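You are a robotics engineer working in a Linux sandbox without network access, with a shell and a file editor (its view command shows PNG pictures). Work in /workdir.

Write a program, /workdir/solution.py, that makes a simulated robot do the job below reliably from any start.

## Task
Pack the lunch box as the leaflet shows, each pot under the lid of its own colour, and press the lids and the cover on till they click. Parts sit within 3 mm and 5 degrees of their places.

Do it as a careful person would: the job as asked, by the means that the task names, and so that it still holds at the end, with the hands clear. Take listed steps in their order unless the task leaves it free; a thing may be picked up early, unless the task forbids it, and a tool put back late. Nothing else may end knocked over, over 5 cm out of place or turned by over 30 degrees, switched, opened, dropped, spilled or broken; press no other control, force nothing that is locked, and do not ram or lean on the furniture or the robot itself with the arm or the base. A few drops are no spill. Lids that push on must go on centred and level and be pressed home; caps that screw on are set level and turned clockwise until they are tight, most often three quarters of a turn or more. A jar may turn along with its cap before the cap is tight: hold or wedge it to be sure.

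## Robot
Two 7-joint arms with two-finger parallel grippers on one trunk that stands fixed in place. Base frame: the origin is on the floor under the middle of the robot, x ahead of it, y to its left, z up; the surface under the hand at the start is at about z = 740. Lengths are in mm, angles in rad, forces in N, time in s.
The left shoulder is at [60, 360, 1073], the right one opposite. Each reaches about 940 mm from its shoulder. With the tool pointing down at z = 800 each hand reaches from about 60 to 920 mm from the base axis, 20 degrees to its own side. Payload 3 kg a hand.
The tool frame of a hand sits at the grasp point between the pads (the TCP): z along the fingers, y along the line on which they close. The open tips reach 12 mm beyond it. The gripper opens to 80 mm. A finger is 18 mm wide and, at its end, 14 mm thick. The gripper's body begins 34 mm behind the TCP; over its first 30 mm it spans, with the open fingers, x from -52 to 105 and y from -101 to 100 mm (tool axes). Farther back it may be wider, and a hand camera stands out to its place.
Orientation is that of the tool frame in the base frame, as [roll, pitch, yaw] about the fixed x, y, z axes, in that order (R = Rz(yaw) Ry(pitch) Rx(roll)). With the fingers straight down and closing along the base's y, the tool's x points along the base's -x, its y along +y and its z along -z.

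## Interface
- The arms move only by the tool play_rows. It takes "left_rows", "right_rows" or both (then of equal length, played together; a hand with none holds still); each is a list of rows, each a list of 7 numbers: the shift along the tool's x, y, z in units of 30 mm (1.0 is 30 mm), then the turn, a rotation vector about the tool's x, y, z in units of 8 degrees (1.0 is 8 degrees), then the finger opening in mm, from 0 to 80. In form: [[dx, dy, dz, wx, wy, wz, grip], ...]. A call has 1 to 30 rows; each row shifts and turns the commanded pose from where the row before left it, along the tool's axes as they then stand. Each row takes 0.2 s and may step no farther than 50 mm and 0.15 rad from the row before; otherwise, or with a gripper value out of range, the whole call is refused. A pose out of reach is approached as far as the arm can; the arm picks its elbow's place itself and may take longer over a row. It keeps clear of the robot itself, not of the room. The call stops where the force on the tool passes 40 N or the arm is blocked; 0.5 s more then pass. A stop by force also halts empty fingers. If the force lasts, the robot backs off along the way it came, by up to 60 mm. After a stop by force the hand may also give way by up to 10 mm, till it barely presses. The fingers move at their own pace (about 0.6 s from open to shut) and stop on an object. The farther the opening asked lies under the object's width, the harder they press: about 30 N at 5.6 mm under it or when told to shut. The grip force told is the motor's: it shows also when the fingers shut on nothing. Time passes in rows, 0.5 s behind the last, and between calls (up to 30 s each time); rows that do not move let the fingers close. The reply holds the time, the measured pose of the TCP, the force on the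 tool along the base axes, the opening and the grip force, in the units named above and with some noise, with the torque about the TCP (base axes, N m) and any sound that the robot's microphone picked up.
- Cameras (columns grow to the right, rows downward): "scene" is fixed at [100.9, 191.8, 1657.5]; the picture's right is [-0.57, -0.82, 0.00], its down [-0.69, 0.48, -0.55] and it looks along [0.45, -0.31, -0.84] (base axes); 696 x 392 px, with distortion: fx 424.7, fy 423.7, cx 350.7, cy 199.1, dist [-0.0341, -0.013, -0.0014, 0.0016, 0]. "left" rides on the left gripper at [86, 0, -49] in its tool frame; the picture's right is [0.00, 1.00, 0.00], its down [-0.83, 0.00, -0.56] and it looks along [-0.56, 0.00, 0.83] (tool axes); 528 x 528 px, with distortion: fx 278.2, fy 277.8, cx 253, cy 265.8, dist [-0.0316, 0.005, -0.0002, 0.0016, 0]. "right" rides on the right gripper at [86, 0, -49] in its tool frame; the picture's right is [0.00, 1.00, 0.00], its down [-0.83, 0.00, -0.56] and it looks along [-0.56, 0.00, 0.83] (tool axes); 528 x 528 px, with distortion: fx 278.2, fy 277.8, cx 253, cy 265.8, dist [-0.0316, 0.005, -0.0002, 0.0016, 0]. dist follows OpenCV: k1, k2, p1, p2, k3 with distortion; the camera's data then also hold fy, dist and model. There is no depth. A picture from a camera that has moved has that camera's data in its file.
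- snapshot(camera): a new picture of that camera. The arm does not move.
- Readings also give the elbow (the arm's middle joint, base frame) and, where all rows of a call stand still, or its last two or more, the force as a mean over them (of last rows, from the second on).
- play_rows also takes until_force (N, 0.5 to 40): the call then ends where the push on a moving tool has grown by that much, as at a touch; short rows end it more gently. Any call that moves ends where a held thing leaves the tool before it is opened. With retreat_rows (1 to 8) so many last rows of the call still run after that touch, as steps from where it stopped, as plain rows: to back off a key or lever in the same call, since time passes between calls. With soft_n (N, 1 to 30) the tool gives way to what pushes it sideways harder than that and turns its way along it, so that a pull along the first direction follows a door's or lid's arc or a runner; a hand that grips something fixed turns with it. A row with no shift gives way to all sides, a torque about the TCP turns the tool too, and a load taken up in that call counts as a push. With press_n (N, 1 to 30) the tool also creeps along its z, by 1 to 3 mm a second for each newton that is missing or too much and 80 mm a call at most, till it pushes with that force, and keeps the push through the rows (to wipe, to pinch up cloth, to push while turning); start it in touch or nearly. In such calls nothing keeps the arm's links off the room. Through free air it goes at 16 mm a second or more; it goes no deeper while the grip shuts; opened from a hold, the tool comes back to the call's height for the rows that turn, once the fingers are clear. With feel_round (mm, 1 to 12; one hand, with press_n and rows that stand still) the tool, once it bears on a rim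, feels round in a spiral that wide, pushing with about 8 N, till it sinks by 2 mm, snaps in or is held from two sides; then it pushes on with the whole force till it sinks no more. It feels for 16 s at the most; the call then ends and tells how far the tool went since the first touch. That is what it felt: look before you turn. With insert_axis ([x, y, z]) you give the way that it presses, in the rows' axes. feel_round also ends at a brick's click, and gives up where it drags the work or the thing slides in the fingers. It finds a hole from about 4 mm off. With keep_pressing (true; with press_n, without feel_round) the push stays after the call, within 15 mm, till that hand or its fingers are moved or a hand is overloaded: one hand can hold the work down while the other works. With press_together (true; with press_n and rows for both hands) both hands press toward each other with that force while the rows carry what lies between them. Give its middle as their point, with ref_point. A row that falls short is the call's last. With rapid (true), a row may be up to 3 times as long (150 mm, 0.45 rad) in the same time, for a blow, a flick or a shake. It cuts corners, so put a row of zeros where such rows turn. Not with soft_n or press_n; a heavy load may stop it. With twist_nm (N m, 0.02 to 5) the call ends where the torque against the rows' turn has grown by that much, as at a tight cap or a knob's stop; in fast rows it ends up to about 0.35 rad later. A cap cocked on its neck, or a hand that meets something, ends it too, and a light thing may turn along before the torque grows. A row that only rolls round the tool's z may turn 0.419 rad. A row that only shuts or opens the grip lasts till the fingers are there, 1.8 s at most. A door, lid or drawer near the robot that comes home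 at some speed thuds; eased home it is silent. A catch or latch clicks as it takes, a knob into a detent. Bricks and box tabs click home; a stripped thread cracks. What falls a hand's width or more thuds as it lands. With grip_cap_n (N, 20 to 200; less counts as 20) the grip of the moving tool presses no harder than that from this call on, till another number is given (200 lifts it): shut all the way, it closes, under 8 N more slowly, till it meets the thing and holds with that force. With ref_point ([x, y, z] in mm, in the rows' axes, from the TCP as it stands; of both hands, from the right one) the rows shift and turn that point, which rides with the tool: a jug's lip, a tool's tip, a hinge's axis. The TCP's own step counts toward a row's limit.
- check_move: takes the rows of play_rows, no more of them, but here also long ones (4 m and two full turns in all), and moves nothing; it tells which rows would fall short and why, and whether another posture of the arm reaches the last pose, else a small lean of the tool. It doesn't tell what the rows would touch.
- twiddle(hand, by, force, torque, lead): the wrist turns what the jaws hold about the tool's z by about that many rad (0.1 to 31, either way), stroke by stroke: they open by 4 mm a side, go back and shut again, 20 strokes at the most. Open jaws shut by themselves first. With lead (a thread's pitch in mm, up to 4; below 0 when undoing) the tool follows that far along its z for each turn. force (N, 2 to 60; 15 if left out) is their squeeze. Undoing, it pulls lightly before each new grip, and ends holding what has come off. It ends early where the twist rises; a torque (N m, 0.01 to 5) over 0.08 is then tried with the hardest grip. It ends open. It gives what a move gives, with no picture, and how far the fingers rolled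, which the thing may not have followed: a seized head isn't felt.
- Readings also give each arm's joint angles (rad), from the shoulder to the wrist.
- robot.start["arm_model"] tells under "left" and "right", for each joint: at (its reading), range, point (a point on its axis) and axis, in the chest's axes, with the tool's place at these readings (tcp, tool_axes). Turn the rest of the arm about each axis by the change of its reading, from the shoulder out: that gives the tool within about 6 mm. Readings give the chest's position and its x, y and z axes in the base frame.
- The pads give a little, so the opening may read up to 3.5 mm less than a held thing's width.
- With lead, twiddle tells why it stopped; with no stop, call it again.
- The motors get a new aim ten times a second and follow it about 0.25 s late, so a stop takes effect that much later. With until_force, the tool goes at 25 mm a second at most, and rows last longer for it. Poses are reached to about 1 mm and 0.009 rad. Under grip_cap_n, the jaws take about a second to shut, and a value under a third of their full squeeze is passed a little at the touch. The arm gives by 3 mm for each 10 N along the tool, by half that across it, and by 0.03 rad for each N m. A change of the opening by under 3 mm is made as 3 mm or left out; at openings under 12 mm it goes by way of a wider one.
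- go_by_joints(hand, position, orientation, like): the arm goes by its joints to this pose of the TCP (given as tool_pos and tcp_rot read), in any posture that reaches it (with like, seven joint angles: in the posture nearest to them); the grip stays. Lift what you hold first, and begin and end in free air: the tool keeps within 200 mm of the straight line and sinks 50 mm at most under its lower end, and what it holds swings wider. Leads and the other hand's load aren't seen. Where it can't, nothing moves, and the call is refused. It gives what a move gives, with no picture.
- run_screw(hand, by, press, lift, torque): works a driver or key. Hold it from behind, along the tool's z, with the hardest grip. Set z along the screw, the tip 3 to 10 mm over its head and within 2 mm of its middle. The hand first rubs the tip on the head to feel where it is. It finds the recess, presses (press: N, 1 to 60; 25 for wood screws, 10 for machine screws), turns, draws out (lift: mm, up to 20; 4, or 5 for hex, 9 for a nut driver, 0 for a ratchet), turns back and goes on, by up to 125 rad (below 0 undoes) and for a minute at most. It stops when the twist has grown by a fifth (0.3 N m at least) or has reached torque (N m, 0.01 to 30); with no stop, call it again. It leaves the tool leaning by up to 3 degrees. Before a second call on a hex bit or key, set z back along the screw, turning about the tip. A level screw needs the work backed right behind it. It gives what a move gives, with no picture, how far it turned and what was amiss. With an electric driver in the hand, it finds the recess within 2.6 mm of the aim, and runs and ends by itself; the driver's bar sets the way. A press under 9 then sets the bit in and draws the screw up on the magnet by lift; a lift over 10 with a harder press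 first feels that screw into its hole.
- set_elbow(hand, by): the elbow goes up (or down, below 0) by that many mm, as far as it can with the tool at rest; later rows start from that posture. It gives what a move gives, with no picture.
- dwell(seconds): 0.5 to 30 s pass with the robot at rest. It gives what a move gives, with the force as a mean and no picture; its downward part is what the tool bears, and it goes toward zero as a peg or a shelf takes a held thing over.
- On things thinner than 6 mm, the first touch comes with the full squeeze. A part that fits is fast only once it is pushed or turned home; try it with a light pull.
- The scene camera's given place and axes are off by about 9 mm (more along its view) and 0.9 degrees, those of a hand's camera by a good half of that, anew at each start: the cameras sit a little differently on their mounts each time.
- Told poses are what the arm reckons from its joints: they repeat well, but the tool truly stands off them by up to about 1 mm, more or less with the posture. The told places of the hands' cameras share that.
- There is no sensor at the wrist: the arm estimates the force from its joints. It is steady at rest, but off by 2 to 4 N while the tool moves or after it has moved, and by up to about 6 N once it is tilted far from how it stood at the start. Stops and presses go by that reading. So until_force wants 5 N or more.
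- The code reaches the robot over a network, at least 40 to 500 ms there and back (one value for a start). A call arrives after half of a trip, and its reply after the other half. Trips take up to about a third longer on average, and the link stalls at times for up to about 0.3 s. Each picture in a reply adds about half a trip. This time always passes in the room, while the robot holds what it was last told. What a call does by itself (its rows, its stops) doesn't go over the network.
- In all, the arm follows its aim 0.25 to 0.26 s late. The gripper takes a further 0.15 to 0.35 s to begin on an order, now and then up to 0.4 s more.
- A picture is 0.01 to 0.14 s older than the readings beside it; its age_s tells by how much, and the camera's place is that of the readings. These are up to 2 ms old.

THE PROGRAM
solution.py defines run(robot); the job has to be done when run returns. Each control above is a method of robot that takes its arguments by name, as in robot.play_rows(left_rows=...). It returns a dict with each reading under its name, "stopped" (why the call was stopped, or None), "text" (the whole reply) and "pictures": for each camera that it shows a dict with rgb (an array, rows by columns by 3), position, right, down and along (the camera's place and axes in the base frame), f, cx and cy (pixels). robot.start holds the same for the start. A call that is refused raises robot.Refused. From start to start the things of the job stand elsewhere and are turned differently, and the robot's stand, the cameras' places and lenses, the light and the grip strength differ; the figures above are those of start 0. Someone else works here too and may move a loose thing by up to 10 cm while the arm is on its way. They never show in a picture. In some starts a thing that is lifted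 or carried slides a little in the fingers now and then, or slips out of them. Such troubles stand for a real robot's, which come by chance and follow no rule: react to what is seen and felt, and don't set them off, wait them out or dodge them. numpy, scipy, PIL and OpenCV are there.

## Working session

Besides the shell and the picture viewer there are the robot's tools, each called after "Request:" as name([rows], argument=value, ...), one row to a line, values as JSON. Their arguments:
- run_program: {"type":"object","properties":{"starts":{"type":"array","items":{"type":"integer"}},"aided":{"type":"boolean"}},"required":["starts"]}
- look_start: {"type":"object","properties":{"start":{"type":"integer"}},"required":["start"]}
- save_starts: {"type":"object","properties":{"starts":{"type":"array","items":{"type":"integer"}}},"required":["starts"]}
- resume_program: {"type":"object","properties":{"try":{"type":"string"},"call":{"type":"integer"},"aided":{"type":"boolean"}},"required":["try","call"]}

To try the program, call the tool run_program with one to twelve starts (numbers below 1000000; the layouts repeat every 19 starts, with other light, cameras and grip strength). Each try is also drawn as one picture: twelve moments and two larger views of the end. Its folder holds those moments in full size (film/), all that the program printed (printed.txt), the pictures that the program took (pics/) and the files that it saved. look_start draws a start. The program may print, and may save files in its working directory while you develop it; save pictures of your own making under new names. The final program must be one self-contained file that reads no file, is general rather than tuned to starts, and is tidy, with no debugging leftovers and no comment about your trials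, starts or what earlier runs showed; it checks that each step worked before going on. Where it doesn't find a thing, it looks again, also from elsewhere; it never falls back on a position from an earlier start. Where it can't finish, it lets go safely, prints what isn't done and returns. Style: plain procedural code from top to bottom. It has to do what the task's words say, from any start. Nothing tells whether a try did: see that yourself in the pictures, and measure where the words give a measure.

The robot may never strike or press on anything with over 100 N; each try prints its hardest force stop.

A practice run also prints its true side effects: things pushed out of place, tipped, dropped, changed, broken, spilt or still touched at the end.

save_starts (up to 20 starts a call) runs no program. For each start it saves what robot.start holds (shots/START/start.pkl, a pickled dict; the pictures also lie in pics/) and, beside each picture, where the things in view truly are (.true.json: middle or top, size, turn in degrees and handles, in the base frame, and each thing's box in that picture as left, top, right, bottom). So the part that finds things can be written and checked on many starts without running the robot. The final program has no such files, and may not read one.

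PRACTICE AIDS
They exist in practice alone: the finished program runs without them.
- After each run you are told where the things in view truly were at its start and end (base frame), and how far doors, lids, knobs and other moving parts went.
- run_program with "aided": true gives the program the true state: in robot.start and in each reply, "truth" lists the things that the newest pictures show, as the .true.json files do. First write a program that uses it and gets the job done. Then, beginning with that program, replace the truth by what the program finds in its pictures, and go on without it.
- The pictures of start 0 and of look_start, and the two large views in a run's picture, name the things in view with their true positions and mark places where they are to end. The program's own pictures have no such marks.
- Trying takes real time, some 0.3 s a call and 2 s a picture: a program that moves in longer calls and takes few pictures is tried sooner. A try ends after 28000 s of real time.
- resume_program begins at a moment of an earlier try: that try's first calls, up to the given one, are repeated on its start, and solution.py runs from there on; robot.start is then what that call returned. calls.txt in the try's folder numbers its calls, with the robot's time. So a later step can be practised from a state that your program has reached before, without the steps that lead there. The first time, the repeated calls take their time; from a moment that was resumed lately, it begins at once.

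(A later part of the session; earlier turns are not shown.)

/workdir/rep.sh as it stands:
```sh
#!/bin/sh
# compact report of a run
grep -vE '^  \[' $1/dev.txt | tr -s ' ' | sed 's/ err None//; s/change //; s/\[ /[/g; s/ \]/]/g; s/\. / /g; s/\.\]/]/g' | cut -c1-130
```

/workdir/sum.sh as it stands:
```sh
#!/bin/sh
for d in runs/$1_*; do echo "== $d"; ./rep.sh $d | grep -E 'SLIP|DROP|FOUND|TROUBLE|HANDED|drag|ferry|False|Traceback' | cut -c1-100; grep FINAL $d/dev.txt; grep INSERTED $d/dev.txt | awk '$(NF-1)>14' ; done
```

Request:
run_program(starts=[112,113,114,115,116,117,118,119,120,121,122,123], aided=true)

```text
start 112: the program ran to its end; ended at 1152 s after 647 calls; force stops 0; side effects: none; picture: runs/026_start112/film.png
truly, at the start (base frame, mm): lunch box middle [686.0, -180.0, 753.0], turned -76.0 degrees; white divider middle [477.0, -362.0, 760.0], turned -87.0 degrees; orange divider middle [519.0, -359.0, 760.0], turned -87.0 degrees; red pot middle [428.0, -117.0, 761.0], turned -77.0 degrees; yellow pot middle [517.0, -123.0, 761.0], turned 179.0 degrees; green pot middle [532.0, 94.0, 761.0], turned -95.0 degrees; blue pot middle [459.0, 10.0, 761.0], turned 124.0 degrees; ice pack middle [604.0, -375.0, 757.0], turned -2.0 degrees; picnic spoon middle [495.0, -490.0, 746.0], turned 79.0 degrees; red lid middle [573.0, 2.0, 746.0], turned 13.0 degrees; yellow lid middle [733.0, -12.0, 746.0], turned -81.0 degrees; green lid middle [489.0, -230.0, 746.0], turned -139.0 degrees; blue lid middle [656.0, 94.0, 746.0], turned 62.0 degrees; lunch box cover middle [737.0, -409.0, 768.0], turned -84.0 degrees; slotted block middle [498.0, -360.0, 746.0], turned -87.0 degrees; crank grip middle [650.0, 183.0, 758.0],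 turned -90.0 degrees
truly, at the end (base frame, mm): lunch box middle [687.0, -179.0, 753.0], turned -76.0 degrees; white divider middle [681.0, -154.0, 760.0], turned -76.0 degrees; orange divider middle [681.0, -154.0, 760.0], turned -166.0 degrees; red pot middle [703.0, -114.0, 765.0], turned -70.0 degrees; yellow pot middle [719.0, -179.0, 765.0], turned 162.0 degrees; green pot middle [642.0, -130.0, 765.0], turned -132.0 degrees; blue pot middle [658.0, -194.0, 765.0], turned 101.0 degrees; ice pack middle [703.0, -243.0, 761.0], turned -76.0 degrees; picnic spoon middle [703.0, -242.0, 779.0], turned -76.0 degrees; red lid middle [703.0, -114.0, 783.0], turned -7.0 degrees; yellow lid middle [719.0, -179.0, 783.0], turned -87.0 degrees; green lid middle [642.0, -130.0, 783.0], turned -139.0 degrees; blue lid middle [658.0, -194.0, 783.0], turned 46.0 degrees; lunch box cover middle [687.0, -179.0, 787.0], turned -76.0 degrees; napkin middle [423.0, -699.0, 759.0], its own corners [[512.0, -659.0, 741.0], [508.0, -757.0, 744.0], [405.0, -792.0, 741.0], [366.0, -588.0, 743.0]], 25% lying open; thumb nut middle [530.0, 360.0, 746.0], turned -90.0 degrees

start 113: the program ran to its end; ended at 692 s after 357 calls; force stops 0; side effects: none; picture: runs/026_start113/film.png
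truly, at the start (base frame, mm): lunch box middle [661.0, -173.0, 753.0], turned -84.0 degrees; white divider middle [552.0, -366.0, 760.0], turned -96.0 degrees; orange divider middle [594.0, -371.0, 760.0], turned -96.0 degrees; red pot middle [615.0, -21.0, 761.0], turned 148.0 degrees; yellow pot middle [450.0, 48.0, 761.0], turned 17.0 degrees; green pot middle [798.0, 91.0, 761.0], turned 173.0 degrees; blue pot middle [465.0, -73.0, 761.0], turned 38.0 degrees; ice pack middle [480.0, -206.0, 757.0], turned 14.0 degrees; picnic spoon middle [446.0, -446.0, 746.0], turned 82.0 degrees; red lid middle [719.0, 5.0, 746.0], turned 12.0 degrees; yellow lid middle [790.0, -230.0, 746.0], turned -69.0 degrees; green lid middle [899.0, 140.0, 746.0], turned 58.0 degrees; blue lid middle [544.0, 160.0, 746.0], turned -47.0 degrees; lunch box cover middle [740.0, -409.0, 768.0], turned -104.0 degrees; grinding cone middle [580.0, 235.0, 753.0], turned -90.0 degrees; slotted block middle [573.0, -369.0, 746.0], turned -96.0 degrees
truly, at the end (base frame, mm): lunch box middle [661.0, -173.0, 753.0], turned -84.0 degrees; white divider middle [583.0, -267.0, 758.0], turned -42.0 degrees; orange divider middle [594.0, -371.0, 760.0], turned -96.0 degrees; red pot middle [615.0, -21.0, 761.0], turned 148.0 degrees; yellow pot middle [450.0, 48.0, 761.0], turned 17.0 degrees; blue pot middle [465.0, -73.0, 761.0], turned 38.0 degrees; ice pack middle [480.0, -206.0, 757.0], turned 14.0 degrees; picnic spoon middle [446.0, -446.0, 746.0], turned 82.0 degrees; red lid middle [719.0, 5.0, 746.0], turned 12.0 degrees; yellow lid middle [790.0, -230.0, 746.0], turned -69.0 degrees; blue lid middle [544.0, 160.0, 746.0], turned -47.0 degrees; lunch box cover middle [740.0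, -409.0, 768.0], turned -104.0 degrees; napkin middle [473.0, -699.0, 759.0], its own corners [[562.0, -659.0, 741.0], [558.0, -757.0, 744.0], [455.0, -792.0, 741.0], [416.0, -588.0, 743.0]], 25% lying open; slotted block middle [573.0, -369.0, 746.0], turned -96.0 degrees; bearing bush middle [637.0, 360.0, 749.0], turned -90.0 degrees; mill case middle [740.0, 485.0, 825.0], turned -90.0 degrees
Stopped: the white divider did not go into its place.  Not packed: white divider, orange divider, red pot, yellow pot, green pot, blue pot, red lid, yellow lid, green lid, blue lid, ice pack, spoon, cover

start 114: the program ran to its end; ended at 1933 s after 874 calls; force stops 0; side effects: none; picture: runs/026_start114/film.png
truly, at the start (base frame, mm): lunch box middle [697.0, -232.0, 753.0], turned 141.0 degrees; white divider middle [535.0, -443.0, 760.0], turned -88.0 degrees; orange divider middle [577.0, -441.0, 760.0], turned -88.0 degrees; red pot middle [384.0, -26.0, 761.0], turned 131.0 degrees; yellow pot middle [732.0, 50.0, 761.0], turned -23.0 degrees; green pot middle [359.0, -182.0, 761.0], turned 39.0 degrees; blue pot middle [525.0, -192.0, 761.0], turned 1.0 degrees; ice pack middle [426.0, -282.0, 757.0], turned 63.0 degrees; picnic spoon middle [589.0, -551.0, 746.0], turned -93.0 degrees; red lid middle [553.0, 69.0, 746.0], turned -36.0 degrees; yellow lid middle [526.0, -83.0, 746.0], turned -23.0 degrees; green lid middle [672.0, -72.0, 746.0], turned -96.0 degrees; blue lid middle [818.0, 42.0, 746.0], turned -61.0 degrees; lunch box cover middle [730.0, -470.0, 768.0], turned -89.0 degrees; grinding cone middle [530.0, 185.0, 753.0], turned -90.0 degrees; thumb nut middle [530.0, 252.0, 746.0], turned -90.0 degrees
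truly, at the end (base frame, mm): lunch box middle [698.0, -232.0, 753.0], turned 141.0 degrees; white divider middle [718.0, -248.0, 760.0], turned -39.0 degrees; orange divider middle [719.0, -248.0, 760.0], turned -129.0 degrees; red pot middle [724.0, -293.0, 765.0], turned 118.0 degrees; yellow pot middle [673.0, -252.0, 765.0], turned -7.0 degrees; ice pack middle [647.0, -191.0, 761.0], turned 141.0 degrees; picnic spoon middle [647.0, -191.0, 779.0], turned 141.0 degrees; red lid middle [724.0, -293.0, 783.0], turned -27.0 degrees; yellow lid middle [673.0, -252.0, 783.0], turned -4.0 degrees; green lid middle [763.0, -245.0, 783.0], turned -161.0 degrees; blue lid middle [712.0, -204.0, 783.0], turned -138.0 degrees; lunch box cover middle [698.0, -232.0, 787.0], turned -39.0 degrees; napkin middle [423.0, -749.0, 759.0], its own corners [[512.0, -709.0, 741.0], [508.0, -807.0, 744.0], [405.0, -842.0, 741.0], [366.0, -638.0, 743.0]], 25% lying open; slotted block middle [556.0, -442.0, 746.0], turned -88.0 degrees; thumb nut middle [530.0, 310.0, 746.0], turned -90.0 degrees; mill case middle [690.0, 435.0, 825.0], turned -90.0 degrees

start 115: the program ran to its end; ended at 1352 s after 708 calls; force stops 0; side effects: none; picture: runs/026_start115/film.png
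truly, at the start (base frame, mm): lunch box middle [691.0, -109.0, 753.0], turned 164.0 degrees; white divider middle [477.0, -349.0, 760.0], turned -101.0 degrees; orange divider middle [518.0, -357.0, 760.0], turned -101.0 degrees; red pot middle [391.0, -181.0, 761.0], turned 17.0 degrees; yellow pot middle [693.0, 48.0, 761.0], turned 165.0 degrees; green pot middle [494.0, -135.0, 761.0], turned -71.0 degrees; blue pot middle [581.0, 192.0, 761.0], turned -176.0 degrees; ice pack middle [623.0, -339.0, 757.0], turned -3.0 degrees; picnic spoon middle [579.0, -492.0, 746.0], turned -1.0 degrees; red lid middle [351.0, 174.0, 746.0], turned -11.0 degrees; yellow lid middle [735.0, 160.0, 746.0], turned -123.0 degrees; green lid middle [364.0, -96.0, 746.0], turned -96.0 degrees; blue lid middle [895.0, 144.0, 746.0], turned 101.0 degrees; lunch box cover middle [746.0, -317.0, 768.0], turned -93.0 degrees; grinding cone middle [530.0, 285.0, 753.0], turned -90.0 degrees; slotted block middle [497.0, -353.0, 746.0], turned -101.0 degrees
truly, at the end (base frame, mm): lunch box middle [695.0, -109.0, 753.0], turned 165.0 degrees; white divider middle [721.0, -116.0, 760.0], turned 165.0 degrees; orange divider middle [721.0, -116.0, 760.0], turned -105.0 degrees; red pot middle [745.0, -155.0, 765.0], turned -30.0 degrees; yellow pot middle [679.0, -138.0, 765.0], turned 99.0 degrees; ice pack middle [631.0, -93.0, 761.0], turned -16.0 degrees; picnic spoon middle [631.0, -92.0, 779.0], turned 165.0 degrees; red lid middle [745.0, -155.0, 783.0], turned -89.0 degrees; yellow lid middle [679.0, -138.0, 783.0], turned -118.0 degrees; green lid middle [760.0, -96.0, 783.0], turned -159.0 degrees; blue lid middle [695.0, -77.0, 783.0], turned -10.0 degrees; lunch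 box cover middle [695.0, -109.0, 787.0], turned 165.0 degrees; napkin middle [423.0, -649.0, 759.0], its own corners [[512.0, -609.0, 741.0], [508.0, -707.0, 744.0], [405.0, -742.0, 741.0], [366.0, -538.0, 743.0]], 25% lying open; thumb nut middle [530.0, 410.0, 746.0], turned -90.0 degrees; bearing bush middle [587.0, 410.0, 749.0], turned -90.0 degrees; thumb nut middle [530.0, 352.0, 746.0], turned -90.0 degrees

start 116: the program ran to its end; ended at 1649 s after 838 calls; force stops 0; side effects: none; picture: runs/026_start116/film.png
truly, at the start (base frame, mm): lunch box middle [680.0, -80.0, 753.0], turned -90.0 degrees; white divider middle [556.0, -273.0, 760.0], turned -89.0 degrees; orange divider middle [598.0, -273.0, 760.0], turned -89.0 degrees; red pot middle [452.0, 95.0, 761.0], turned -22.0 degrees; yellow pot middle [568.0, -5.0, 761.0], turned -11.0 degrees; green pot middle [552.0, 89.0, 761.0], turned -124.0 degrees; blue pot middle [554.0, 179.0, 761.0], turned -62.0 degrees; ice pack middle [457.0, -171.0, 757.0], turned 121.0 degrees; picnic spoon middle [445.0, -341.0, 746.0], turned 174.0 degrees; red lid middle [803.0, 47.0, 746.0], turned 130.0 degrees; yellow lid middle [805.0, 210.0, 746.0], turned -119.0 degrees; green lid middle [710.0, 133.0, 746.0], turned -37.0 degrees; blue lid middle [808.0, -131.0, 746.0], turned -113.0 degrees; lunch box cover middle [741.0, -359.0, 768.0], turned -63.0 degrees; slotted block middle [577.0, -273.0, 746.0], turned -89.0 degrees; grinding cone middle [580.0, 335.0, 753.0], turned -90.0 degrees
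truly, at the end (base frame, mm): lunch box middle [679.0, -80.0, 753.0], turned -89.0 degrees; white divider middle [679.0, -53.0, 760.0], turned -89.0 degrees; orange divider middle [679.0, -53.0, 760.0], turned -179.0 degrees; red pot middle [710.0, -19.0, 765.0], turned 146.0 degrees; yellow pot middle [710.0, -85.0, 765.0], turned -45.0 degrees; blue pot middle [648.0, -86.0, 765.0], turned -104.0 degrees; ice pack middle [680.0, -144.0, 761.0], turned 91.0 degrees; picnic spoon middle [680.0, -144.0, 779.0], turned -89.0 degrees; red lid middle [710.0, -19.0, 783.0], turned -11.0 degrees; yellow lid middle [710.0, -85.0, 783.0], turned -109.0 degrees; green lid middle [648.0, -20.0, 783.0], turned -13.0 degrees; blue lid middle [648.0, -86.0, 783.0], turned -79.0 degrees; lunch box cover middle [679.0, -80.0, 787.0], turned -89.0 degrees; napkin middle [473.0, -599.0, 759.0], its own corners [[562.0, -559.0, 741.0], [558.0, -657.0, 744.0], [455.0, -692.0, 741.0], [416.0, -488.0, 743.0]], 25% lying open; bearing bush middle [637.0, 460.0, 749.0], turned -90.0 degrees; grinding cone middle [580.0, 335.0, 753.0], turned -90.0 degrees

start 117: the program ran to its end; ended at 1269 s after 699 calls; force stops 0; side effects: none; picture: runs/026_start117/film.png
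truly, at the start (base frame, mm): lunch box middle [557.0, -141.0, 753.0], turned 164.0 degrees; white divider middle [460.0, -342.0, 760.0], turned -89.0 degrees; orange divider middle [502.0, -341.0, 760.0], turned -89.0 degrees; red pot middle [370.0, -95.0, 761.0], turned 22.0 degrees; yellow pot middle [470.0, 190.0, 761.0], turned 7.0 degrees; green pot middle [599.0, 32.0, 761.0], turned 62.0 degrees; blue pot middle [584.0, 190.0, 761.0], turned -27.0 degrees; ice pack middle [732.0, -133.0, 757.0], turned 177.0 degrees; picnic spoon middle [519.0, -474.0, 746.0], turned -115.0 degrees; red lid middle [754.0, 166.0, 746.0], turned -45.0 degrees; yellow lid middle [731.0, 72.0, 746.0], turned -167.0 degrees; green lid middle [449.0, 41.0, 746.0], turned -56.0 degrees; blue lid middle [899.0, 179.0, 746.0], turned 154.0 degrees; lunch box cover middle [741.0, -357.0, 768.0], turned -91.0 degrees; pillar middle [659.0, 400.0, 781.0], turned -90.0 degrees; crank grip middle [650.0, 233.0, 758.0], turned -90.0 degrees
truly, at the end (base frame, mm): lunch box middle [558.0, -141.0, 753.0], turned 164.0 degrees; white divider middle [583.0, -148.0, 760.0], turned 164.0 degrees; orange divider middle [583.0, -148.0, 760.0], turned -106.0 degrees; red pot middle [605.0, -187.0, 765.0], turned -31.0 degrees; yellow pot middle [543.0, -169.0, 765.0], turned -63.0 degrees; green pot middle [623.0, -128.0, 765.0], turned 8.0 degrees; blue pot middle [560.0, -109.0, 765.0], turned -84.0 degrees; ice pack middle [495.0, -123.0, 761.0], turned 164.0 degrees; picnic spoon middle [495.0, -123.0, 779.0], turned 164.0 degrees; red lid middle [605.0, -187.0, 783.0], turned -48.0 degrees; yellow lid middle [543.0, -169.0, 783.0], turned -164.0 degrees; green lid middle [623.0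, -128.0, 783.0], turned -132.0 degrees; blue lid middle [560.0, -109.0, 783.0], turned 121.0 degrees; lunch box cover middle [730.0, -348.0, 768.0], turned -97.0 degrees; napkin middle [423.0, -649.0, 759.0], its own corners [[512.0, -609.0, 741.0], [508.0, -707.0, 744.0], [405.0, -742.0, 741.0], [366.0, -538.0, 743.0]], 25% lying open; thumb nut middle [530.0, 410.0, 746.0], turned -90.0 degrees
Stopped: the spoon was not found.  Not packed: spoon, cover

start 118: the program ran to its end; ended at 1685 s after 798 calls; force stops 0; side effects: none; picture: runs/026_start118/film.png
truly, at the start (base frame, mm): lunch box middle [435.0, -89.0, 753.0], turned 14.0 degrees; white divider middle [474.0, -298.0, 760.0], turned -91.0 degrees; orange divider middle [516.0, -299.0, 760.0], turned -91.0 degrees; red pot middle [524.0, 180.0, 761.0], turned 84.0 degrees; yellow pot middle [758.0, 37.0, 761.0], turned 7.0 degrees; green pot middle [659.0, -7.0, 761.0], turned -21.0 degrees; blue pot middle [487.0, 68.0, 761.0], turned 103.0 degrees; ice pack middle [602.0, -314.0, 757.0], turned -4.0 degrees; picnic spoon middle [591.0, -113.0, 746.0], turned -174.0 degrees; red lid middle [614.0, 191.0, 746.0], turned 34.0 degrees; yellow lid middle [777.0, 251.0, 746.0], turned 91.0 degrees; green lid middle [652.0, 94.0, 746.0], turned 36.0 degrees; blue lid middle [729.0, -134.0, 746.0], turned -106.0 degrees; lunch box cover middle [718.0, -321.0, 768.0], turned -89.0 degrees; crank grip middle [650.0, 283.0, 758.0], turned -90.0 degrees; dome nut middle [592.0, 335.0, 751.0], turned -90.0 degrees
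truly, at the end (base frame, mm): lunch box middle [436.0, -89.0, 753.0], turned 13.0 degrees; white divider middle [410.0, -95.0, 760.0], turned -166.0 degrees; orange divider middle [411.0, -95.0, 760.0], turned -77.0 degrees; red pot middle [372.0, -72.0, 765.0], turned 54.0 degrees; yellow pot middle [434.0, -58.0, 765.0], turned -95.0 degrees; green pot middle [385.0, -132.0, 765.0], turned -52.0 degrees; blue pot middle [450.0, -118.0, 765.0], turned 74.0 degrees; ice pack middle [500.0, -73.0, 761.0], turned 13.0 degrees; picnic spoon middle [500.0, -74.0, 779.0], turned 14.0 degrees; red lid middle [372.0, -72.0, 783.0], turned -27.0 degrees; yellow lid middle [434.0, -58.0, 783.0], turned -112.0 degrees; green lid middle [385.0, -132.0, 783.0], turned -23.0 degrees; blue lid middle [450.0, -118.0, 783.0], turned -110.0 degrees; lunch box cover middle [436.0, -89.0, 787.0], turned -167.0 degrees; napkin middle [423.0, -599.0, 759.0], its own corners [[512.0, -559.0, 741.0], [508.0, -657.0, 744.0], [405.0, -692.0, 741.0], [366.0, -488.0, 743.0]], 25% lying open; red slat middle [360.0, -920.0, 746.0], turned -92.0 degrees

start 119: the program ran to its end; ended at 999 s after 486 calls; force stops 0; side effects: none; picture: runs/026_start119/film.png
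truly, at the start (base frame, mm): lunch box middle [677.0, -13.0, 753.0], turned -92.0 degrees; white divider middle [549.0, -208.0, 760.0], turned -94.0 degrees; orange divider middle [591.0, -211.0, 760.0], turned -94.0 degrees; red pot middle [673.0, 191.0, 761.0], turned 31.0 degrees; yellow pot middle [513.0, -61.0, 761.0], turned -10.0 degrees; green pot middle [809.0, -81.0, 761.0], turned 43.0 degrees; blue pot middle [473.0, 174.0, 761.0], turned -61.0 degrees; ice pack middle [649.0, -241.0, 757.0], turned 0.0 degrees; picnic spoon middle [427.0, -203.0, 746.0], turned -79.0 degrees; red lid middle [575.0, 194.0, 746.0], turned -143.0 degrees; yellow lid middle [800.0, 100.0, 746.0], turned 66.0 degrees; green lid middle [500.0, 69.0, 746.0], turned -80.0 degrees; blue lid middle [876.0, 287.0, 746.0], turned -112.0 degrees; lunch box cover middle [769.0, -262.0, 768.0], turned -97.0 degrees; grinding cone middle [580.0, 385.0, 753.0], turned -90.0 degrees; thumb nut middle [580.0, 452.0, 746.0], turned -90.0 degrees
truly, at the end (base frame, mm): lunch box middle [673.0, -17.0, 753.0], turned -92.0 degrees; white divider middle [674.0, 10.0, 760.0], turned -92.0 degrees; orange divider middle [620.0, -135.0, 749.0], turned -34.0 degrees; red pot middle [673.0, 191.0, 761.0], turned 31.0 degrees; yellow pot middle [513.0, -61.0, 761.0], turned -10.0 degrees; green pot middle [809.0, -81.0, 761.0], turned 43.0 degrees; blue pot middle [473.0, 174.0, 761.0], turned -61.0 degrees; ice pack middle [649.0, -241.0, 757.0], turned 0.0 degrees; picnic spoon middle [427.0, -203.0, 746.0], turned -79.0 degrees; red lid middle [575.0, 194.0, 746.0], turned -143.0 degrees; yellow lid middle [800.0, 100.0, 746.0], turned 66.0 degrees; green lid middle [500.0, 69.0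, 746.0], turned -80.0 degrees; blue lid middle [876.0, 287.0, 746.0], turned -112.0 degrees; lunch box cover middle [769.0, -262.0, 768.0], turned -97.0 degrees; napkin middle [473.0, -549.0, 759.0], its own corners [[562.0, -509.0, 741.0], [558.0, -607.0, 744.0], [455.0, -642.0, 741.0], [416.0, -438.0, 743.0]], 25% lying open; thumb nut middle [580.0, 510.0, 746.0], turned -90.0 degrees
Stopped: the orange divider is out of reach.  Not packed: orange divider, red pot, yellow pot, green pot, blue pot, red lid, yellow lid, green lid, blue lid, ice pack, spoon, cover

start 120: the program ran to its end; ended at 1202 s after 664 calls; force stops 0; side effects: none; picture: runs/026_start120/film.png
truly, at the start (base frame, mm): lunch box middle [630.0, -30.0, 753.0], turned -90.0 degrees; white divider middle [486.0, -237.0, 760.0], turned -94.0 degrees; orange divider middle [528.0, -240.0, 760.0], turned -94.0 degrees; red pot middle [713.0, 133.0, 761.0], turned 7.0 degrees; yellow pot middle [495.0, 181.0, 761.0], turned -84.0 degrees; green pot middle [442.0, -101.0, 761.0], turned -15.0 degrees; blue pot middle [508.0, 64.0, 761.0], turned -140.0 degrees; ice pack middle [327.0, -214.0, 757.0], turned -118.0 degrees; picnic spoon middle [457.0, -380.0, 746.0], turned -72.0 degrees; red lid middle [582.0, 227.0, 746.0], turned 7.0 degrees; yellow lid middle [761.0, -55.0, 746.0], turned -42.0 degrees; green lid middle [607.0, 129.0, 746.0], turned 22.0 degrees; blue lid middle [833.0, 289.0, 746.0], turned 175.0 degrees; lunch box cover middle [685.0, -261.0, 768.0], turned -78.0 degrees; grinding cone middle [530.0, 385.0, 753.0], turned -90.0 degrees; dome nut middle [592.0, 385.0, 751.0], turned -90.0 degrees
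truly, at the end (base frame, mm): lunch box middle [631.0, -30.0, 753.0], turned -90.0 degrees; white divider middle [631.0, -3.0, 760.0], turned -90.0 degrees; orange divider middle [631.0, -3.0, 760.0], turned 180.0 degrees; red pot middle [662.0, 29.0, 765.0], turned 21.0 degrees; yellow pot middle [662.0, -36.0, 765.0], turned -142.0 degrees; blue pot middle [599.0, -36.0, 765.0], turned 178.0 degrees; ice pack middle [630.0, -95.0, 761.0], turned 90.0 degrees; red lid middle [662.0, 29.0, 783.0], turned 28.0 degrees; yellow lid middle [662.0, -36.0, 783.0], turned -10.0 degrees; green lid middle [599.0, 29.0, 783.0], turned -23.0 degrees; blue lid middle [599.0, -36.0, 783.0], turned 32.0 degrees; lunch box cover middle [685.0, -261.0, 768.0], turned -78.0 degrees; napkin middle [423.0, -549.0, 759.0], its own corners [[512.0, -509.0, 741.0], [508.0, -607.0, 744.0], [405.0, -642.0, 741.0], [366.0, -438.0, 743.0]], 25% lying open; bearing bush middle [587.0, 510.0, 749.0], turned -90.0 degrees; pillar middle [659.0, 500.0, 781.0], turned -90.0 degrees; red slat middle [360.0, -870.0, 746.0], turned -92.0 degrees
Stopped: the spoon is out of reach.  Not packed: spoon, cover

start 121: the program ran to its end; ended at 1716 s after 969 calls; force stops 0; side effects: none; picture: runs/026_start121/film.png
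truly, at the start (base frame, mm): lunch box middle [694.0, -88.0, 753.0], turned 174.0 degrees; white divider middle [570.0, -330.0, 760.0], turned -75.0 degrees; orange divider middle [611.0, -320.0, 760.0], turned -75.0 degrees; red pot middle [545.0, -74.0, 761.0], turned 3.0 degrees; yellow pot middle [432.0, 122.0, 761.0], turned -50.0 degrees; green pot middle [613.0, 177.0, 761.0], turned 71.0 degrees; blue pot middle [403.0, -56.0, 761.0], turned 129.0 degrees; ice pack middle [590.0, -463.0, 757.0], turned -67.0 degrees; picnic spoon middle [479.0, -187.0, 746.0], turned -130.0 degrees; red lid middle [731.0, 72.0, 746.0], turned -157.0 degrees; yellow lid middle [850.0, 165.0, 746.0], turned 12.0 degrees; green lid middle [826.0, 62.0, 746.0], turned 55.0 degrees; blue lid middle [581.0, 59.0, 746.0], turned -43.0 degrees; lunch box cover middle [764.0, -304.0, 768.0], turned -90.0 degrees; grinding cone middle [580.0, 285.0, 753.0], turned -90.0 degrees; thumb nut middle [580.0, 352.0, 746.0], turned -90.0 degrees
truly, at the end (base frame, mm): lunch box middle [694.0, -90.0, 753.0], turned 175.0 degrees; orange divider middle [721.0, -91.0, 760.0], turned -95.0 degrees; red pot middle [751.0, -125.0, 765.0], turned 42.0 degrees; yellow pot middle [686.0, -121.0, 765.0], turned -116.0 degrees; ice pack middle [629.0, -85.0, 761.0], turned -5.0 degrees; red lid middle [751.0, -125.0, 783.0], turned 126.0 degrees; yellow lid middle [686.0, -121.0, 783.0], turned -78.0 degrees; green lid middle [755.0, -64.0, 783.0], turned -38.0 degrees; blue lid middle [691.0, -58.0, 783.0], turned -114.0 degrees; lunch box cover middle [694.0, -90.0, 787.0], turned 175.0 degrees; napkin middle [473.0, -649.0, 759.0], its own corners [[562.0, -609.0, 741.0], [558.0, -707.0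, 744.0], [455.0, -742.0, 741.0], [416.0, -538.0, 743.0]], 25% lying open; thumb nut middle [580.0, 410.0, 746.0], turned -90.0 degrees; thumb nut middle [580.0, 352.0, 746.0], turned -90.0 degrees; bearing bush middle [637.0, 410.0, 749.0], turned -90.0 degrees; copper spacer middle [637.0, 352.0, 744.0], turned -90.0 degrees; grinding cone middle [580.0, 285.0, 753.0], turned -90.0 degrees

start 122: the program ran to its end; ended at 1050 s after 578 calls; force stops 0; side effects: none; picture: runs/026_start122/film.png
truly, at the start (base frame, mm): lunch box middle [568.0, -135.0, 753.0], turned 165.0 degrees; white divider middle [491.0, -364.0, 760.0], turned -101.0 degrees; orange divider middle [532.0, -372.0, 760.0], turned -101.0 degrees; red pot middle [568.0, 147.0, 761.0], turned -84.0 degrees; yellow pot middle [678.0, 6.0, 761.0], turned -124.0 degrees; green pot middle [478.0, 130.0, 761.0], turned 64.0 degrees; blue pot middle [679.0, 161.0, 761.0], turned -156.0 degrees; ice pack middle [752.0, -177.0, 757.0], turned 17.0 degrees; picnic spoon middle [606.0, -371.0, 746.0], turned -175.0 degrees; red lid middle [563.0, 22.0, 746.0], turned 162.0 degrees; yellow lid middle [767.0, -54.0, 746.0], turned 22.0 degrees; green lid middle [334.0, -19.0, 746.0], turned -177.0 degrees; blue lid middle [806.0, 159.0, 746.0], turned 38.0 degrees; lunch box cover middle [732.0, -358.0, 768.0], turned -90.0 degrees; crank grip middle [650.0, 233.0, 758.0], turned -90.0 degrees; dome nut middle [592.0, 285.0, 751.0], turned -90.0 degrees
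truly, at the end (base frame, mm): lunch box middle [569.0, -135.0, 753.0], turned 165.0 degrees; white divider middle [595.0, -142.0, 760.0], turned 165.0 degrees; orange divider middle [595.0, -142.0, 760.0], turned -105.0 degrees; red pot middle [618.0, -180.0, 765.0], turned 60.0 degrees; yellow pot middle [554.0, -163.0, 765.0], turned -165.0 degrees; green pot middle [633.0, -121.0, 765.0], turned -5.0 degrees; blue pot middle [570.0, -102.0, 765.0], turned -158.0 degrees; ice pack middle [694.0, -163.0, 766.0], turned -7.0 degrees; picnic spoon middle [606.0, -371.0, 746.0], turned -175.0 degrees; red lid middle [618.0, -180.0, 783.0], turned 101.0 degrees; yellow lid middle [554.0, -163.0, 783.0], turned 26.0 degrees; green lid middle [633.0, -121.0, 783.0], turned 100.0 degrees; blue lid middle [570.0, -102.0, 783.0], turned 39.0 degrees; lunch box cover middle [732.0, -358.0, 768.0], turned -90.0 degrees; napkin middle [423.0, -649.0, 759.0], its own corners [[512.0, -609.0, 741.0], [508.0, -707.0, 744.0], [405.0, -742.0, 741.0], [366.0, -538.0, 743.0]], 25% lying open; thumb nut middle [530.0, 410.0, 746.0], turned -90.0 degrees
Stopped: the ice pack is out of reach.  Not packed: ice pack, spoon, cover

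start 123: the program ran to its end; ended at 1301 s after 693 calls; force stops 0; side effects: none; picture: runs/026_start123/film.png
truly, at the start (base frame, mm): lunch box middle [662.0, -89.0, 753.0], turned 8.0 degrees; white divider middle [439.0, -267.0, 760.0], turned -80.0 degrees; orange divider middle [481.0, -260.0, 760.0], turned -80.0 degrees; red pot middle [557.0, 164.0, 761.0], turned -53.0 degrees; yellow pot middle [453.0, -56.0, 761.0], turned 150.0 degrees; green pot middle [672.0, 77.0, 761.0], turned 24.0 degrees; blue pot middle [897.0, 203.0, 761.0], turned -173.0 degrees; ice pack middle [464.0, -137.0, 757.0], turned 91.0 degrees; picnic spoon middle [395.0, -417.0, 746.0], turned -4.0 degrees; red lid middle [760.0, 118.0, 746.0], turned -108.0 degrees; yellow lid middle [768.0, 216.0, 746.0], turned 15.0 degrees; green lid middle [342.0, -62.0, 746.0], turned 65.0 degrees; blue lid middle [572.0, 73.0, 746.0], turned 170.0 degrees; lunch box cover middle [683.0, -350.0, 768.0], turned -167.0 degrees; dome nut middle [592.0, 335.0, 751.0], turned -90.0 degrees; grinding cone middle [530.0, 335.0, 753.0], turned -90.0 degrees
truly, at the end (base frame, mm): lunch box middle [663.0, -89.0, 753.0], turned 8.0 degrees; white divider middle [637.0, -93.0, 760.0], turned -172.0 degrees; orange divider middle [637.0, -92.0, 760.0], turned -82.0 degrees; red pot middle [600.0, -66.0, 765.0], turned -89.0 degrees; yellow pot middle [666.0, -56.0, 765.0], turned 121.0 degrees; green pot middle [608.0, -128.0, 765.0], turned -23.0 degrees; blue pot middle [673.0, -119.0, 765.0], turned 106.0 degrees; ice pack middle [728.0, -79.0, 761.0], turned 8.0 degrees; picnic spoon middle [728.0, -80.0, 779.0], turned 8.0 degrees; red lid middle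 [600.0, -66.0, 783.0], turned 169.0 degrees; yellow lid middle [666.0, -56.0, 783.0], turned 32.0 degrees; green lid middle [608.0, -128.0, 783.0], turned 27.0 degrees; blue lid middle [673.0, -119.0, 783.0], turned 133.0 degrees; lunch box cover middle [663.0, -89.0, 787.0], turned -172.0 degrees; napkin middle [423.0, -599.0, 759.0], its own corners [[512.0, -559.0, 741.0], [508.0, -657.0, 744.0], [405.0, -692.0, 741.0], [366.0, -488.0, 743.0]], 25% lying open; thumb nut middle [530.0, 460.0, 746.0], turned -90.0 degrees
```

```bash
cd /workdir; ./sum.sh 026 | grep -v -E 'ferry|INSERTED .* True 1[5-9]'
```

```text
== runs/026_start112
DROP white divider 0 11
FOUND white divider pics 22-30 [498 -345 753 94] err [0.5 -0.2 0.1] tilt 0/0 7s
DROP green pot 2 12
FOUND green pot pics 44-52 [578 32 750 -140] err [-0.2 -0 0] tilt 26/26 2s
DROP red lid 0 7
FOUND red lid pics 61-69 [593 -12 740 95] err [0.3 -0.2 0] tilt 0/0 7s
DROP spoon 2 27
FOUND spoon pics 88-96 [519 -452 740 -165] err [0.7 -0.4 0] tilt 0/0 8s
TAKE spoon right drag cost 24 slant 0/0 w 0 [519 -452 740 -165] 
DROP cover 0 9
FOUND cover pics 104-112 [727 -373 749 97] err [0.2 0.3 -0.5] tilt 5/5 5s
FINAL wd 0.7/0/0 od 0.7/0/0 rp 0.2/0 yp 1.1/0 gp 1.3/0 bp 1.2/0 rl 0.2/0 yl 1.1/0 gl 1.3/0 bl 1.2/0 ip 0.6/0/0 ss 1.0/0/0 cc 0.0/1/0
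== runs/026_start113
DROP white divider 2 9
FOUND white divider pics 22-30 [575 -277 751 124] err [-0 0.6 0.4] tilt 60/61 8s
FOUND white divider pics 32-40 [575 -278 751 124] err [0 0.4 0.4] tilt 61/61 8s
FOUND white divider pics 42-50 [575 -278 751 124] err [0.9 0.4 0.5] tilt 61/61 7s
FOUND white divider pics 53-61 [575 -278 751 124] err [1 0.3 0.4] tilt 61/61 8s
FOUND white divider pics 64-72 [575 -278 751 124] err [0.8 0.3 0.5] tilt 61/61 9s
FOUND white divider pics 75-83 [575 -278 751 124] err [0.9 0.2 0.3] tilt 61/61 8s
FOUND white divider pics 86-94 [575 -278 750 124] err [0.8 0.1 0.2] tilt 61/61 9s
FOUND white divider pics 97-105 [575 -278 751 124] err [0.8 0.1 0.3] tilt 61/61 8s
TROUBLE the white divider did not go into its place
FINAL wd 142.0/-2/42/T61 od 233.3/0/78 rp 114.6/-4 yp 330.5/-4 gp 270.8/-4 bp 198.7/-4 rl 120.5/-37 yl 111.2/-37 gl 376.0/-37 bl 353.4/-37 ip 190.1/-4/-82 ss 303.3/-33/166 cc 248.9/-18/-20
== runs/026_start114
DROP white divider 2 10
FOUND white divider pics 22-30 [588 -364 742 94] err [-0.6 -0.7 0] tilt 90/90 7s
HANDED True
INSERTED white divider False 0 calls
SPOT white divider False 0.00/95 [-0 0 0 -0] err [74.1 -133.7 -30] tilt 0/0
FOUND white divider pics 34-42 [459 -309 774 91] err [-0.8 -0.3 0.4] tilt 0/0 8s
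SLIP red pot
FOUND red pot pics 50-58 [432 -58 740 0] err [0.3 0.1 0] tilt 0/0 8s
SPOT green pot False 0.00/129 [0 -0 0 0] err [-72.4 -21.2 0] tilt 0/0
FOUND green pot pics 66-74 [432 -160 740 46] err [0.3 0.2 0] tilt 0/0 2s
DROP blue pot 2 7
FOUND blue pot pics 79-87 [628 -213 744 76] err [0.6 -0.5 0.4] tilt 0/0 in box 12s
DROP blue lid 1 7
FOUND blue lid pics 103-111 [587 -122 740 69] err [-0.1 -0.4 0] tilt 0/0 10s
DROP spoon 0 17
FOUND spoon pics 119-127 [594 -552 740 33] err [-1.2 -0.2 0] tilt 0/0 10s
SLIP cover
FOUND cover pics 139-147 [726 -470 740 90] err [-0.7 -0.7 0.5] tilt 0/0 3s
DROP cover 1 9
FOUND cover pics 153-161 [734 -387 765 95] err [0.1 -0 0.6] tilt 15/15 5s
FINAL wd 0.9/0/0 od 1.0/0/0 rp 0.7/0 yp 0.3/0 gp 0.9/0 bp 0.6/0 rl 0.7/0 yl 0.3/0 gl 0.9/0 bl 0.6/0 ip 0.7/0/0 ss 1.2/0/0 cc 0.0/1/0
== runs/026_start115
DROP orange divider 1 12
FOUND orange divider pics 26-34 [555 -305 740 78] err [1.3 -0.6 0] tilt 0/0 7s
DROP yellow pot 1 7
FOUND yellow pot pics 42-50 [694 6 740 52] err [1 -0.5 0] tilt 0/0 14s
DROP yellow lid 1 9
FOUND yellow lid pics 67-75 [572 -90 740 83] err [1.6 -0.2 0] tilt 0/0 10s
SPOT box False 1.00/2 [0 -0 0 0] err [1.4 -0.5 0] tilt 0/0
DROP spoon 1 22
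FOUND spoon pics 93-101 [591 -453 740 106] err [1 -1 0] tilt 0/0 10s
DROP cover 2 14
FOUND cover pics 108-116 [736 -256 765 63] err [1.1 -0 0.3] tilt 15/15 4s
FINAL wd 0.5/0/0 od 0.5/0/0 rp 0.9/0 yp 1.7/0 gp 1.5/0 bp 1.8/0 rl 0.9/0 yl 1.7/0 gl 1.5/0 bl 1.8/0 ip 1.4/0/-1 ss 1.2/0/0 cc 0.0/1/0
INSERTED yellow lid True 39 calls
== runs/026_start116
DROP white divider 0 9
FOUND white divider pics 22-30 [571 -245 753 91] err [-1.3 0.6 -0.3] tilt 0/0 9s
SPOT red pot False 0.00/118 [-0 0 0 -0] err [-20.4 -55.1 0] tilt 0/0
FOUND red pot pics 38-46 [470 152 740 81] err [-1.3 0.9 0] tilt 0/0 6s
SLIP red pot
FOUND red pot pics 48-56 [463 154 740 81] err [-1.1 1 0] tilt 0/0 6s
DROP red pot 1 12
FOUND red pot pics 58-66 [525 74 764 162] err [-1.6 -0 -0.4] tilt 90/90 4s
FOUND red pot pics 68-76 [422 -69 740 158] err [-1.3 0.3 0] tilt 0/0 4s
SPOT green pot False 0.03/117 [0 0 0 0] err [-21.6 8.1 0] tilt 0/0
FOUND green pot pics 84-92 [572 82 740 112] err [-0.9 -0.2 0] tilt 0/0 3s
SLIP red lid
FOUND red lid pics 100-108 [791 47 740 120] err [-1.7 0.2 0] tilt 0/0 9s
SPOT yellow pot False 0.50/20 [0 0 0 -0] err [-2.1 -0.2 -0] tilt 0/0
DROP green lid 0 8
FOUND green lid pics 119-127 [706 111 740 114] err [-1.2 0 0] tilt 0/0 7s
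DROP spoon 1 14
FOUND spoon pics 142-150 [483 -296 740 -81] err [-1.1 1.4 0] tilt 0/0 10s
DROP cover 0 11
FOUND cover pics 157-165 [731 -313 740 113] err [-0.9 1.1 0.5] tilt 0/0 2s
FINAL wd 0.7/0/0 od 0.7/0/0 rp 1.4/0 yp 1.2/0 gp 1.2/0 bp 1.0/0 rl 1.4/0 yl 1.2/0 gl 1.2/0 bl 1.0/0 ip 1.4/0/0 ss 1.6/0/0 cc 0.0/1/0
== runs/026_start117
DROP white divider 0 15
FOUND white divider pics 22-30 [471 -321 753 80] err [1.2 -0.3 0.1] tilt 0/0 7s
DROP blue pot 1 13
FOUND blue pot pics 47-55 [561 108 740 155] err [0.2 0.1 0] tilt 0/0 11s
DROP green lid 2 10
FOUND green lid pics 66-74 [535 -16 740 154] err [0.3 -0.3 0] tilt 0/0 4s
TAKE blue lid left drag cost 154 slant 28/28 w 0 [901 177 740 121] 
DROP ice pack 1 7
FOUND ice pack pics 84-92 [694 -139 740 70] err [0.6 -0.6 0] tilt 0/0 12s
TAKE ice pack right drag cost 22 slant 0/0 w 0 [694 -139 740 70] 
DROP cover 0 15
FOUND cover pics 107-115 [731 -348 740 83] err [0.6 0.1 0.5] tilt 0/0 3s
PLACED spoon False [0.17 -0.05] 0.32/78
NOT FOUND spoon 118 [495.0, -123.0, 779.0] 0
TROUBLE the spoon was not found
TROUBLE the spoon was not found
FINAL wd 0.5/0/-0 od 0.5/0/-0 rp 1.7/0 yp 0.2/0 gp 0.8/0 bp 0.4/0 rl 1.7/0 yl 0.2/0 gl 0.8/0 bl 0.4/0 ip 0.1/0/-0 ss 0.4/0/-0 cc 269.1/-18/-81
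== runs/026_start118
DROP orange divider 0 9
FOUND orange divider pics 25-33 [500 -255 754 93] err [0.2 0.4 1.2] tilt 0/0 6s
DROP green pot 2 9
FOUND green pot pics 44-52 [570 -31 740 10] err [0 0.1 0] tilt 0/0 4s
DROP yellow lid 2 5
FOUND yellow lid pics 64-72 [467 -11 759 -177] err [0.2 -0 -0.3] tilt 44/45 10s
FOUND yellow lid pics 74-82 [467 -11 759 -21] err [0.4 0.3 0.6] tilt 44/44 11s
FOUND yellow lid pics 84-92 [467 -11 758 0] err [0.4 -0.3 -0.2] tilt 43/44 11s
SPOT box False 1.00/5 [0 -0 0 -0] err [0.6 0.6 0] tilt 0/0
DROP ice pack 2 11
FOUND ice pack pics 106-114 [564 -239 740 87] err [0.5 0.5 0] tilt 0/0 12s
SPOT ice pack False 0.00/230 [0 0 0 0] err [-32.5 44.5 0] tilt 0/0
FOUND ice pack pics 116-124 [597 -283 740 87] err [0.1 -0.1 0] tilt 0/0 10s
DROP spoon 1 15
FOUND spoon pics 130-138 [593 -102 740 -169] err [0.4 0.5 0] tilt 0/0 11s
FINAL wd 0.5/0/0 od 0.7/0/-1 rp 1.5/0 yp 1.2/0 gp 1.5/0 bp 0.5/0 rl 1.5/0 yl 1.2/0 gl 1.5/0 bl 0.5/0 ip 0.6/0/-1 ss 0.4/0/0 cc 0.0/1/-1
== runs/026_start119
DROP orange divider 2 13
FOUND orange divider pics 25-33 [611 -144 756 -38] err [-0.6 0.8 -0.1] tilt 116/117 8s
FOUND orange divider pics 35-43 [612 -145 756 142] err [-0.6 0.8 0] tilt 116/117 7s
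FOUND orange divider pics 45-53 [612 -144 756 -38] err [-0.6 0.8 -0] tilt 116/117 7s
FOUND orange divider pics 55-63 [612 -144 756 -38] err [-0.6 0.8 -0] tilt 117/117 8s
FOUND orange divider pics 65-73 [612 -144 756 142] err [-0.5 0.9 -0.1] tilt 116/117 6s
FOUND orange divider pics 75-83 [612 -144 756 -39] err [-0.6 0.7 0.1] tilt 117/117 7s
FOUND orange divider pics 85-93 [612 -144 756 142] err [-0.6 0.8 0] tilt 117/117 8s
FOUND orange divider pics 95-103 [612 -145 756 -38] err [-0.6 0.8 -0] tilt 116/117 7s
FOUND orange divider pics 105-113 [612 -144 756 142] err [-0.5 0.8 0] tilt 116/117 6s
FOUND orange divider pics 115-123 [612 -145 756 -36] err [-0.7 0.5 0.1] tilt 117/117 6s
FOUND orange divider pics 125-133 [612 -146 757 146] err [0.1 0.7 0.4] tilt 118/118 5s
FOUND orange divider pics 135-143 [612 -146 757 146] err [-0 0.8 0.4] tilt 118/118 7s
TROUBLE the orange divider is out of reach
FINAL wd 0.7/0/-0 od 154.1/-11/-32/T118 rp 153.0/-4 yp 194.3/-4 gp 206.8/-4 bp 259.3/-4 rl 200.8/-37 yl 157.3/-37 gl 145.9/-37 bl 388.3/-37 ip 160.2/-4/-88 ss 271.9/-33/13 cc 263.1/-18/-5
== runs/026_start120
DROP white divider 1 10
FOUND white divider pics 22-30 [520 -190 753 87] err [0.7 -0.5 0.1] tilt 0/0 11s
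DROP green pot 1 8
FOUND green pot pics 44-52 [473 -54 765 156] err [0.8 -0.3 -0.5] tilt 90/90 3s
FOUND green pot pics 54-62 [489 -38 740 110] err [0.7 -0.3 0] tilt 0/0 3s
DROP blue lid 0 15
FOUND blue lid pics 85-93 [800 247 740 36] err [-0.2 -1 0] tilt 0/0 9s
DROP spoon 2 7
FOUND spoon pics 105-113 [563 -63 768 25] err [0.5 -0.4 -2.7] tilt 53/57 13s
TROUBLE the spoon is out of reach
FINAL wd 0.6/0/-0 od 0.6/0/-0 rp 0.4/0 yp 0.6/0 gp 1.0/0 bp 1.2/0 rl 0.4/0 yl 0.6/0 gl 1.0/0 bl 1.2/0 ip 1.1/0/-0 ss 76.0/-5/28/T57 cc 237.2/-18/12
INSERTED blue lid True 41 calls
== runs/026_start121
DROP white divider 0 15
FOUND white divider pics 22-30 [579 -313 753 -82] err [-0.1 0.1 -0.3] tilt 0/0 9s
DROP red pot 1 6
FOUND red pot pics 40-48 [615 -85 758 -146] err [-0.2 -0.6 0.5] tilt 34/34 in box 5s
DROP blue lid 2 8
FOUND blue lid pics 77-85 [654 16 740 163] err [0.1 0.1 0] tilt 0/0 11s
DROP spoon 1 9
FOUND spoon pics 95-103 [532 -163 740 -53] err [-0.3 0.4 0] tilt 0/0 9s
DROP cover 1 13
FOUND cover pics 110-118 [743 -264 760 73] err [-3.1 -0.3 7.1] tilt 10/8 3s
FOUND cover pics 120-128 [742 -264 762 73] err [-3.5 -0.4 8.9] tilt 11/8 4s
FOUND cover pics 130-138 [743 -263 760 73] err [-3.1 0.1 7.4] tilt 10/8 5s
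FOUND cover pics 140-148 [743 -264 760 73] err [-3 -0.3 6.7] tilt 10/8 4s
FOUND cover pics 150-158 [735 -262 760 74] err [-3 -0.4 7.1] tilt 10/8 4s
FOUND cover pics 160-168 [727 -263 756 77] err [-2.5 0.7 7.4] tilt 8/5 4s
FOUND cover pics 170-178 [725 -263 752 77] err [-1.7 0.4 3.1] tilt 6/5 5s
FINAL wd 0.9/0/0 od 1.6/0/0 rp 1.6/0 yp 1.7/0 gp 1.3/0 bp 0.8/0 rl 1.6/0 yl 1.7/0 gl 1.3/0 bl 0.8/0 ip 1.1/0/0 ss 1.0/0/0 cc 0.0/1/0
INSERTED orange divider True 28 calls
== runs/026_start122
DROP white divider 0 13
FOUND white divider pics 22-30 [496 -342 753 71] err [0 0.4 0.1] tilt 0/0 5s
SLIP red pot
FOUND red pot pics 38-46 [612 107 782 -27] err [-0.7 1.3 0] tilt 180/180 7s
HANDED True
DROP green pot 1 11
FOUND green pot pics 55-63 [500 83 740 69] err [-0.8 0.4 0] tilt 0/0 4s
DROP green lid 2 15
FOUND green lid pics 79-87 [414 -46 740 178] err [-0.3 1.2 0] tilt 0/0 2s
DROP ice pack 1 8
FOUND ice pack pics 95-103 [683 -160 753 83] err [-0.7 1.4 0.4] tilt 38/37 12s
TROUBLE the ice pack is out of reach
FINAL wd 0.5/0/0 od 0.5/0/0 rp 0.6/0 yp 0.4/0 gp 1.5/0 bp 1.6/0 rl 0.6/0 yl 0.4/0 gl 1.5/0 bl 1.6/0 ip 193.4/5/8/T37 ss 272.8/-33/20 cc 276.2/-18/-75
== runs/026_start123
DROP orange divider 1 10
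FOUND orange divider pics 26-34 [539 -224 742 -97] err [0.9 0.4 0] tilt 90/90 7s
HANDED True
DROP green pot 1 7
FOUND green pot pics 47-55 [657 57 764 105] err [0.5 -0 -0.5] tilt 90/90 3s
SLIP green pot
FOUND green pot pics 57-65 [660 57 740 56] err [1 0.3 0] tilt 0/0 3s
DROP red lid 1 12
FOUND red lid pics 74-82 [718 69 740 162] err [0.5 0.3 0] tilt 0/0 4s
DROP ice pack 0 14
FOUND ice pack pics 97-105 [487 -131 740 12] err [0.3 -0.1 0] tilt 0/0 13s
DROP spoon 0 16
FOUND spoon pics 110-118 [419 -387 740 87] err [0.9 0.4 0] tilt 0/0 5s
FINAL wd 0.3/0/-0 od 0.8/0/-0 rp 0.8/0 yp 1.6/0 gp 0.7/0 bp 1.0/0 rl 0.8/0 yl 1.6/0 gl 0.7/0 bl 1.0/0 ip 0.7/0/-0 ss 0.3/0/-0 cc 0.0/1/-0
INSERTED orange divider True 29 calls
```

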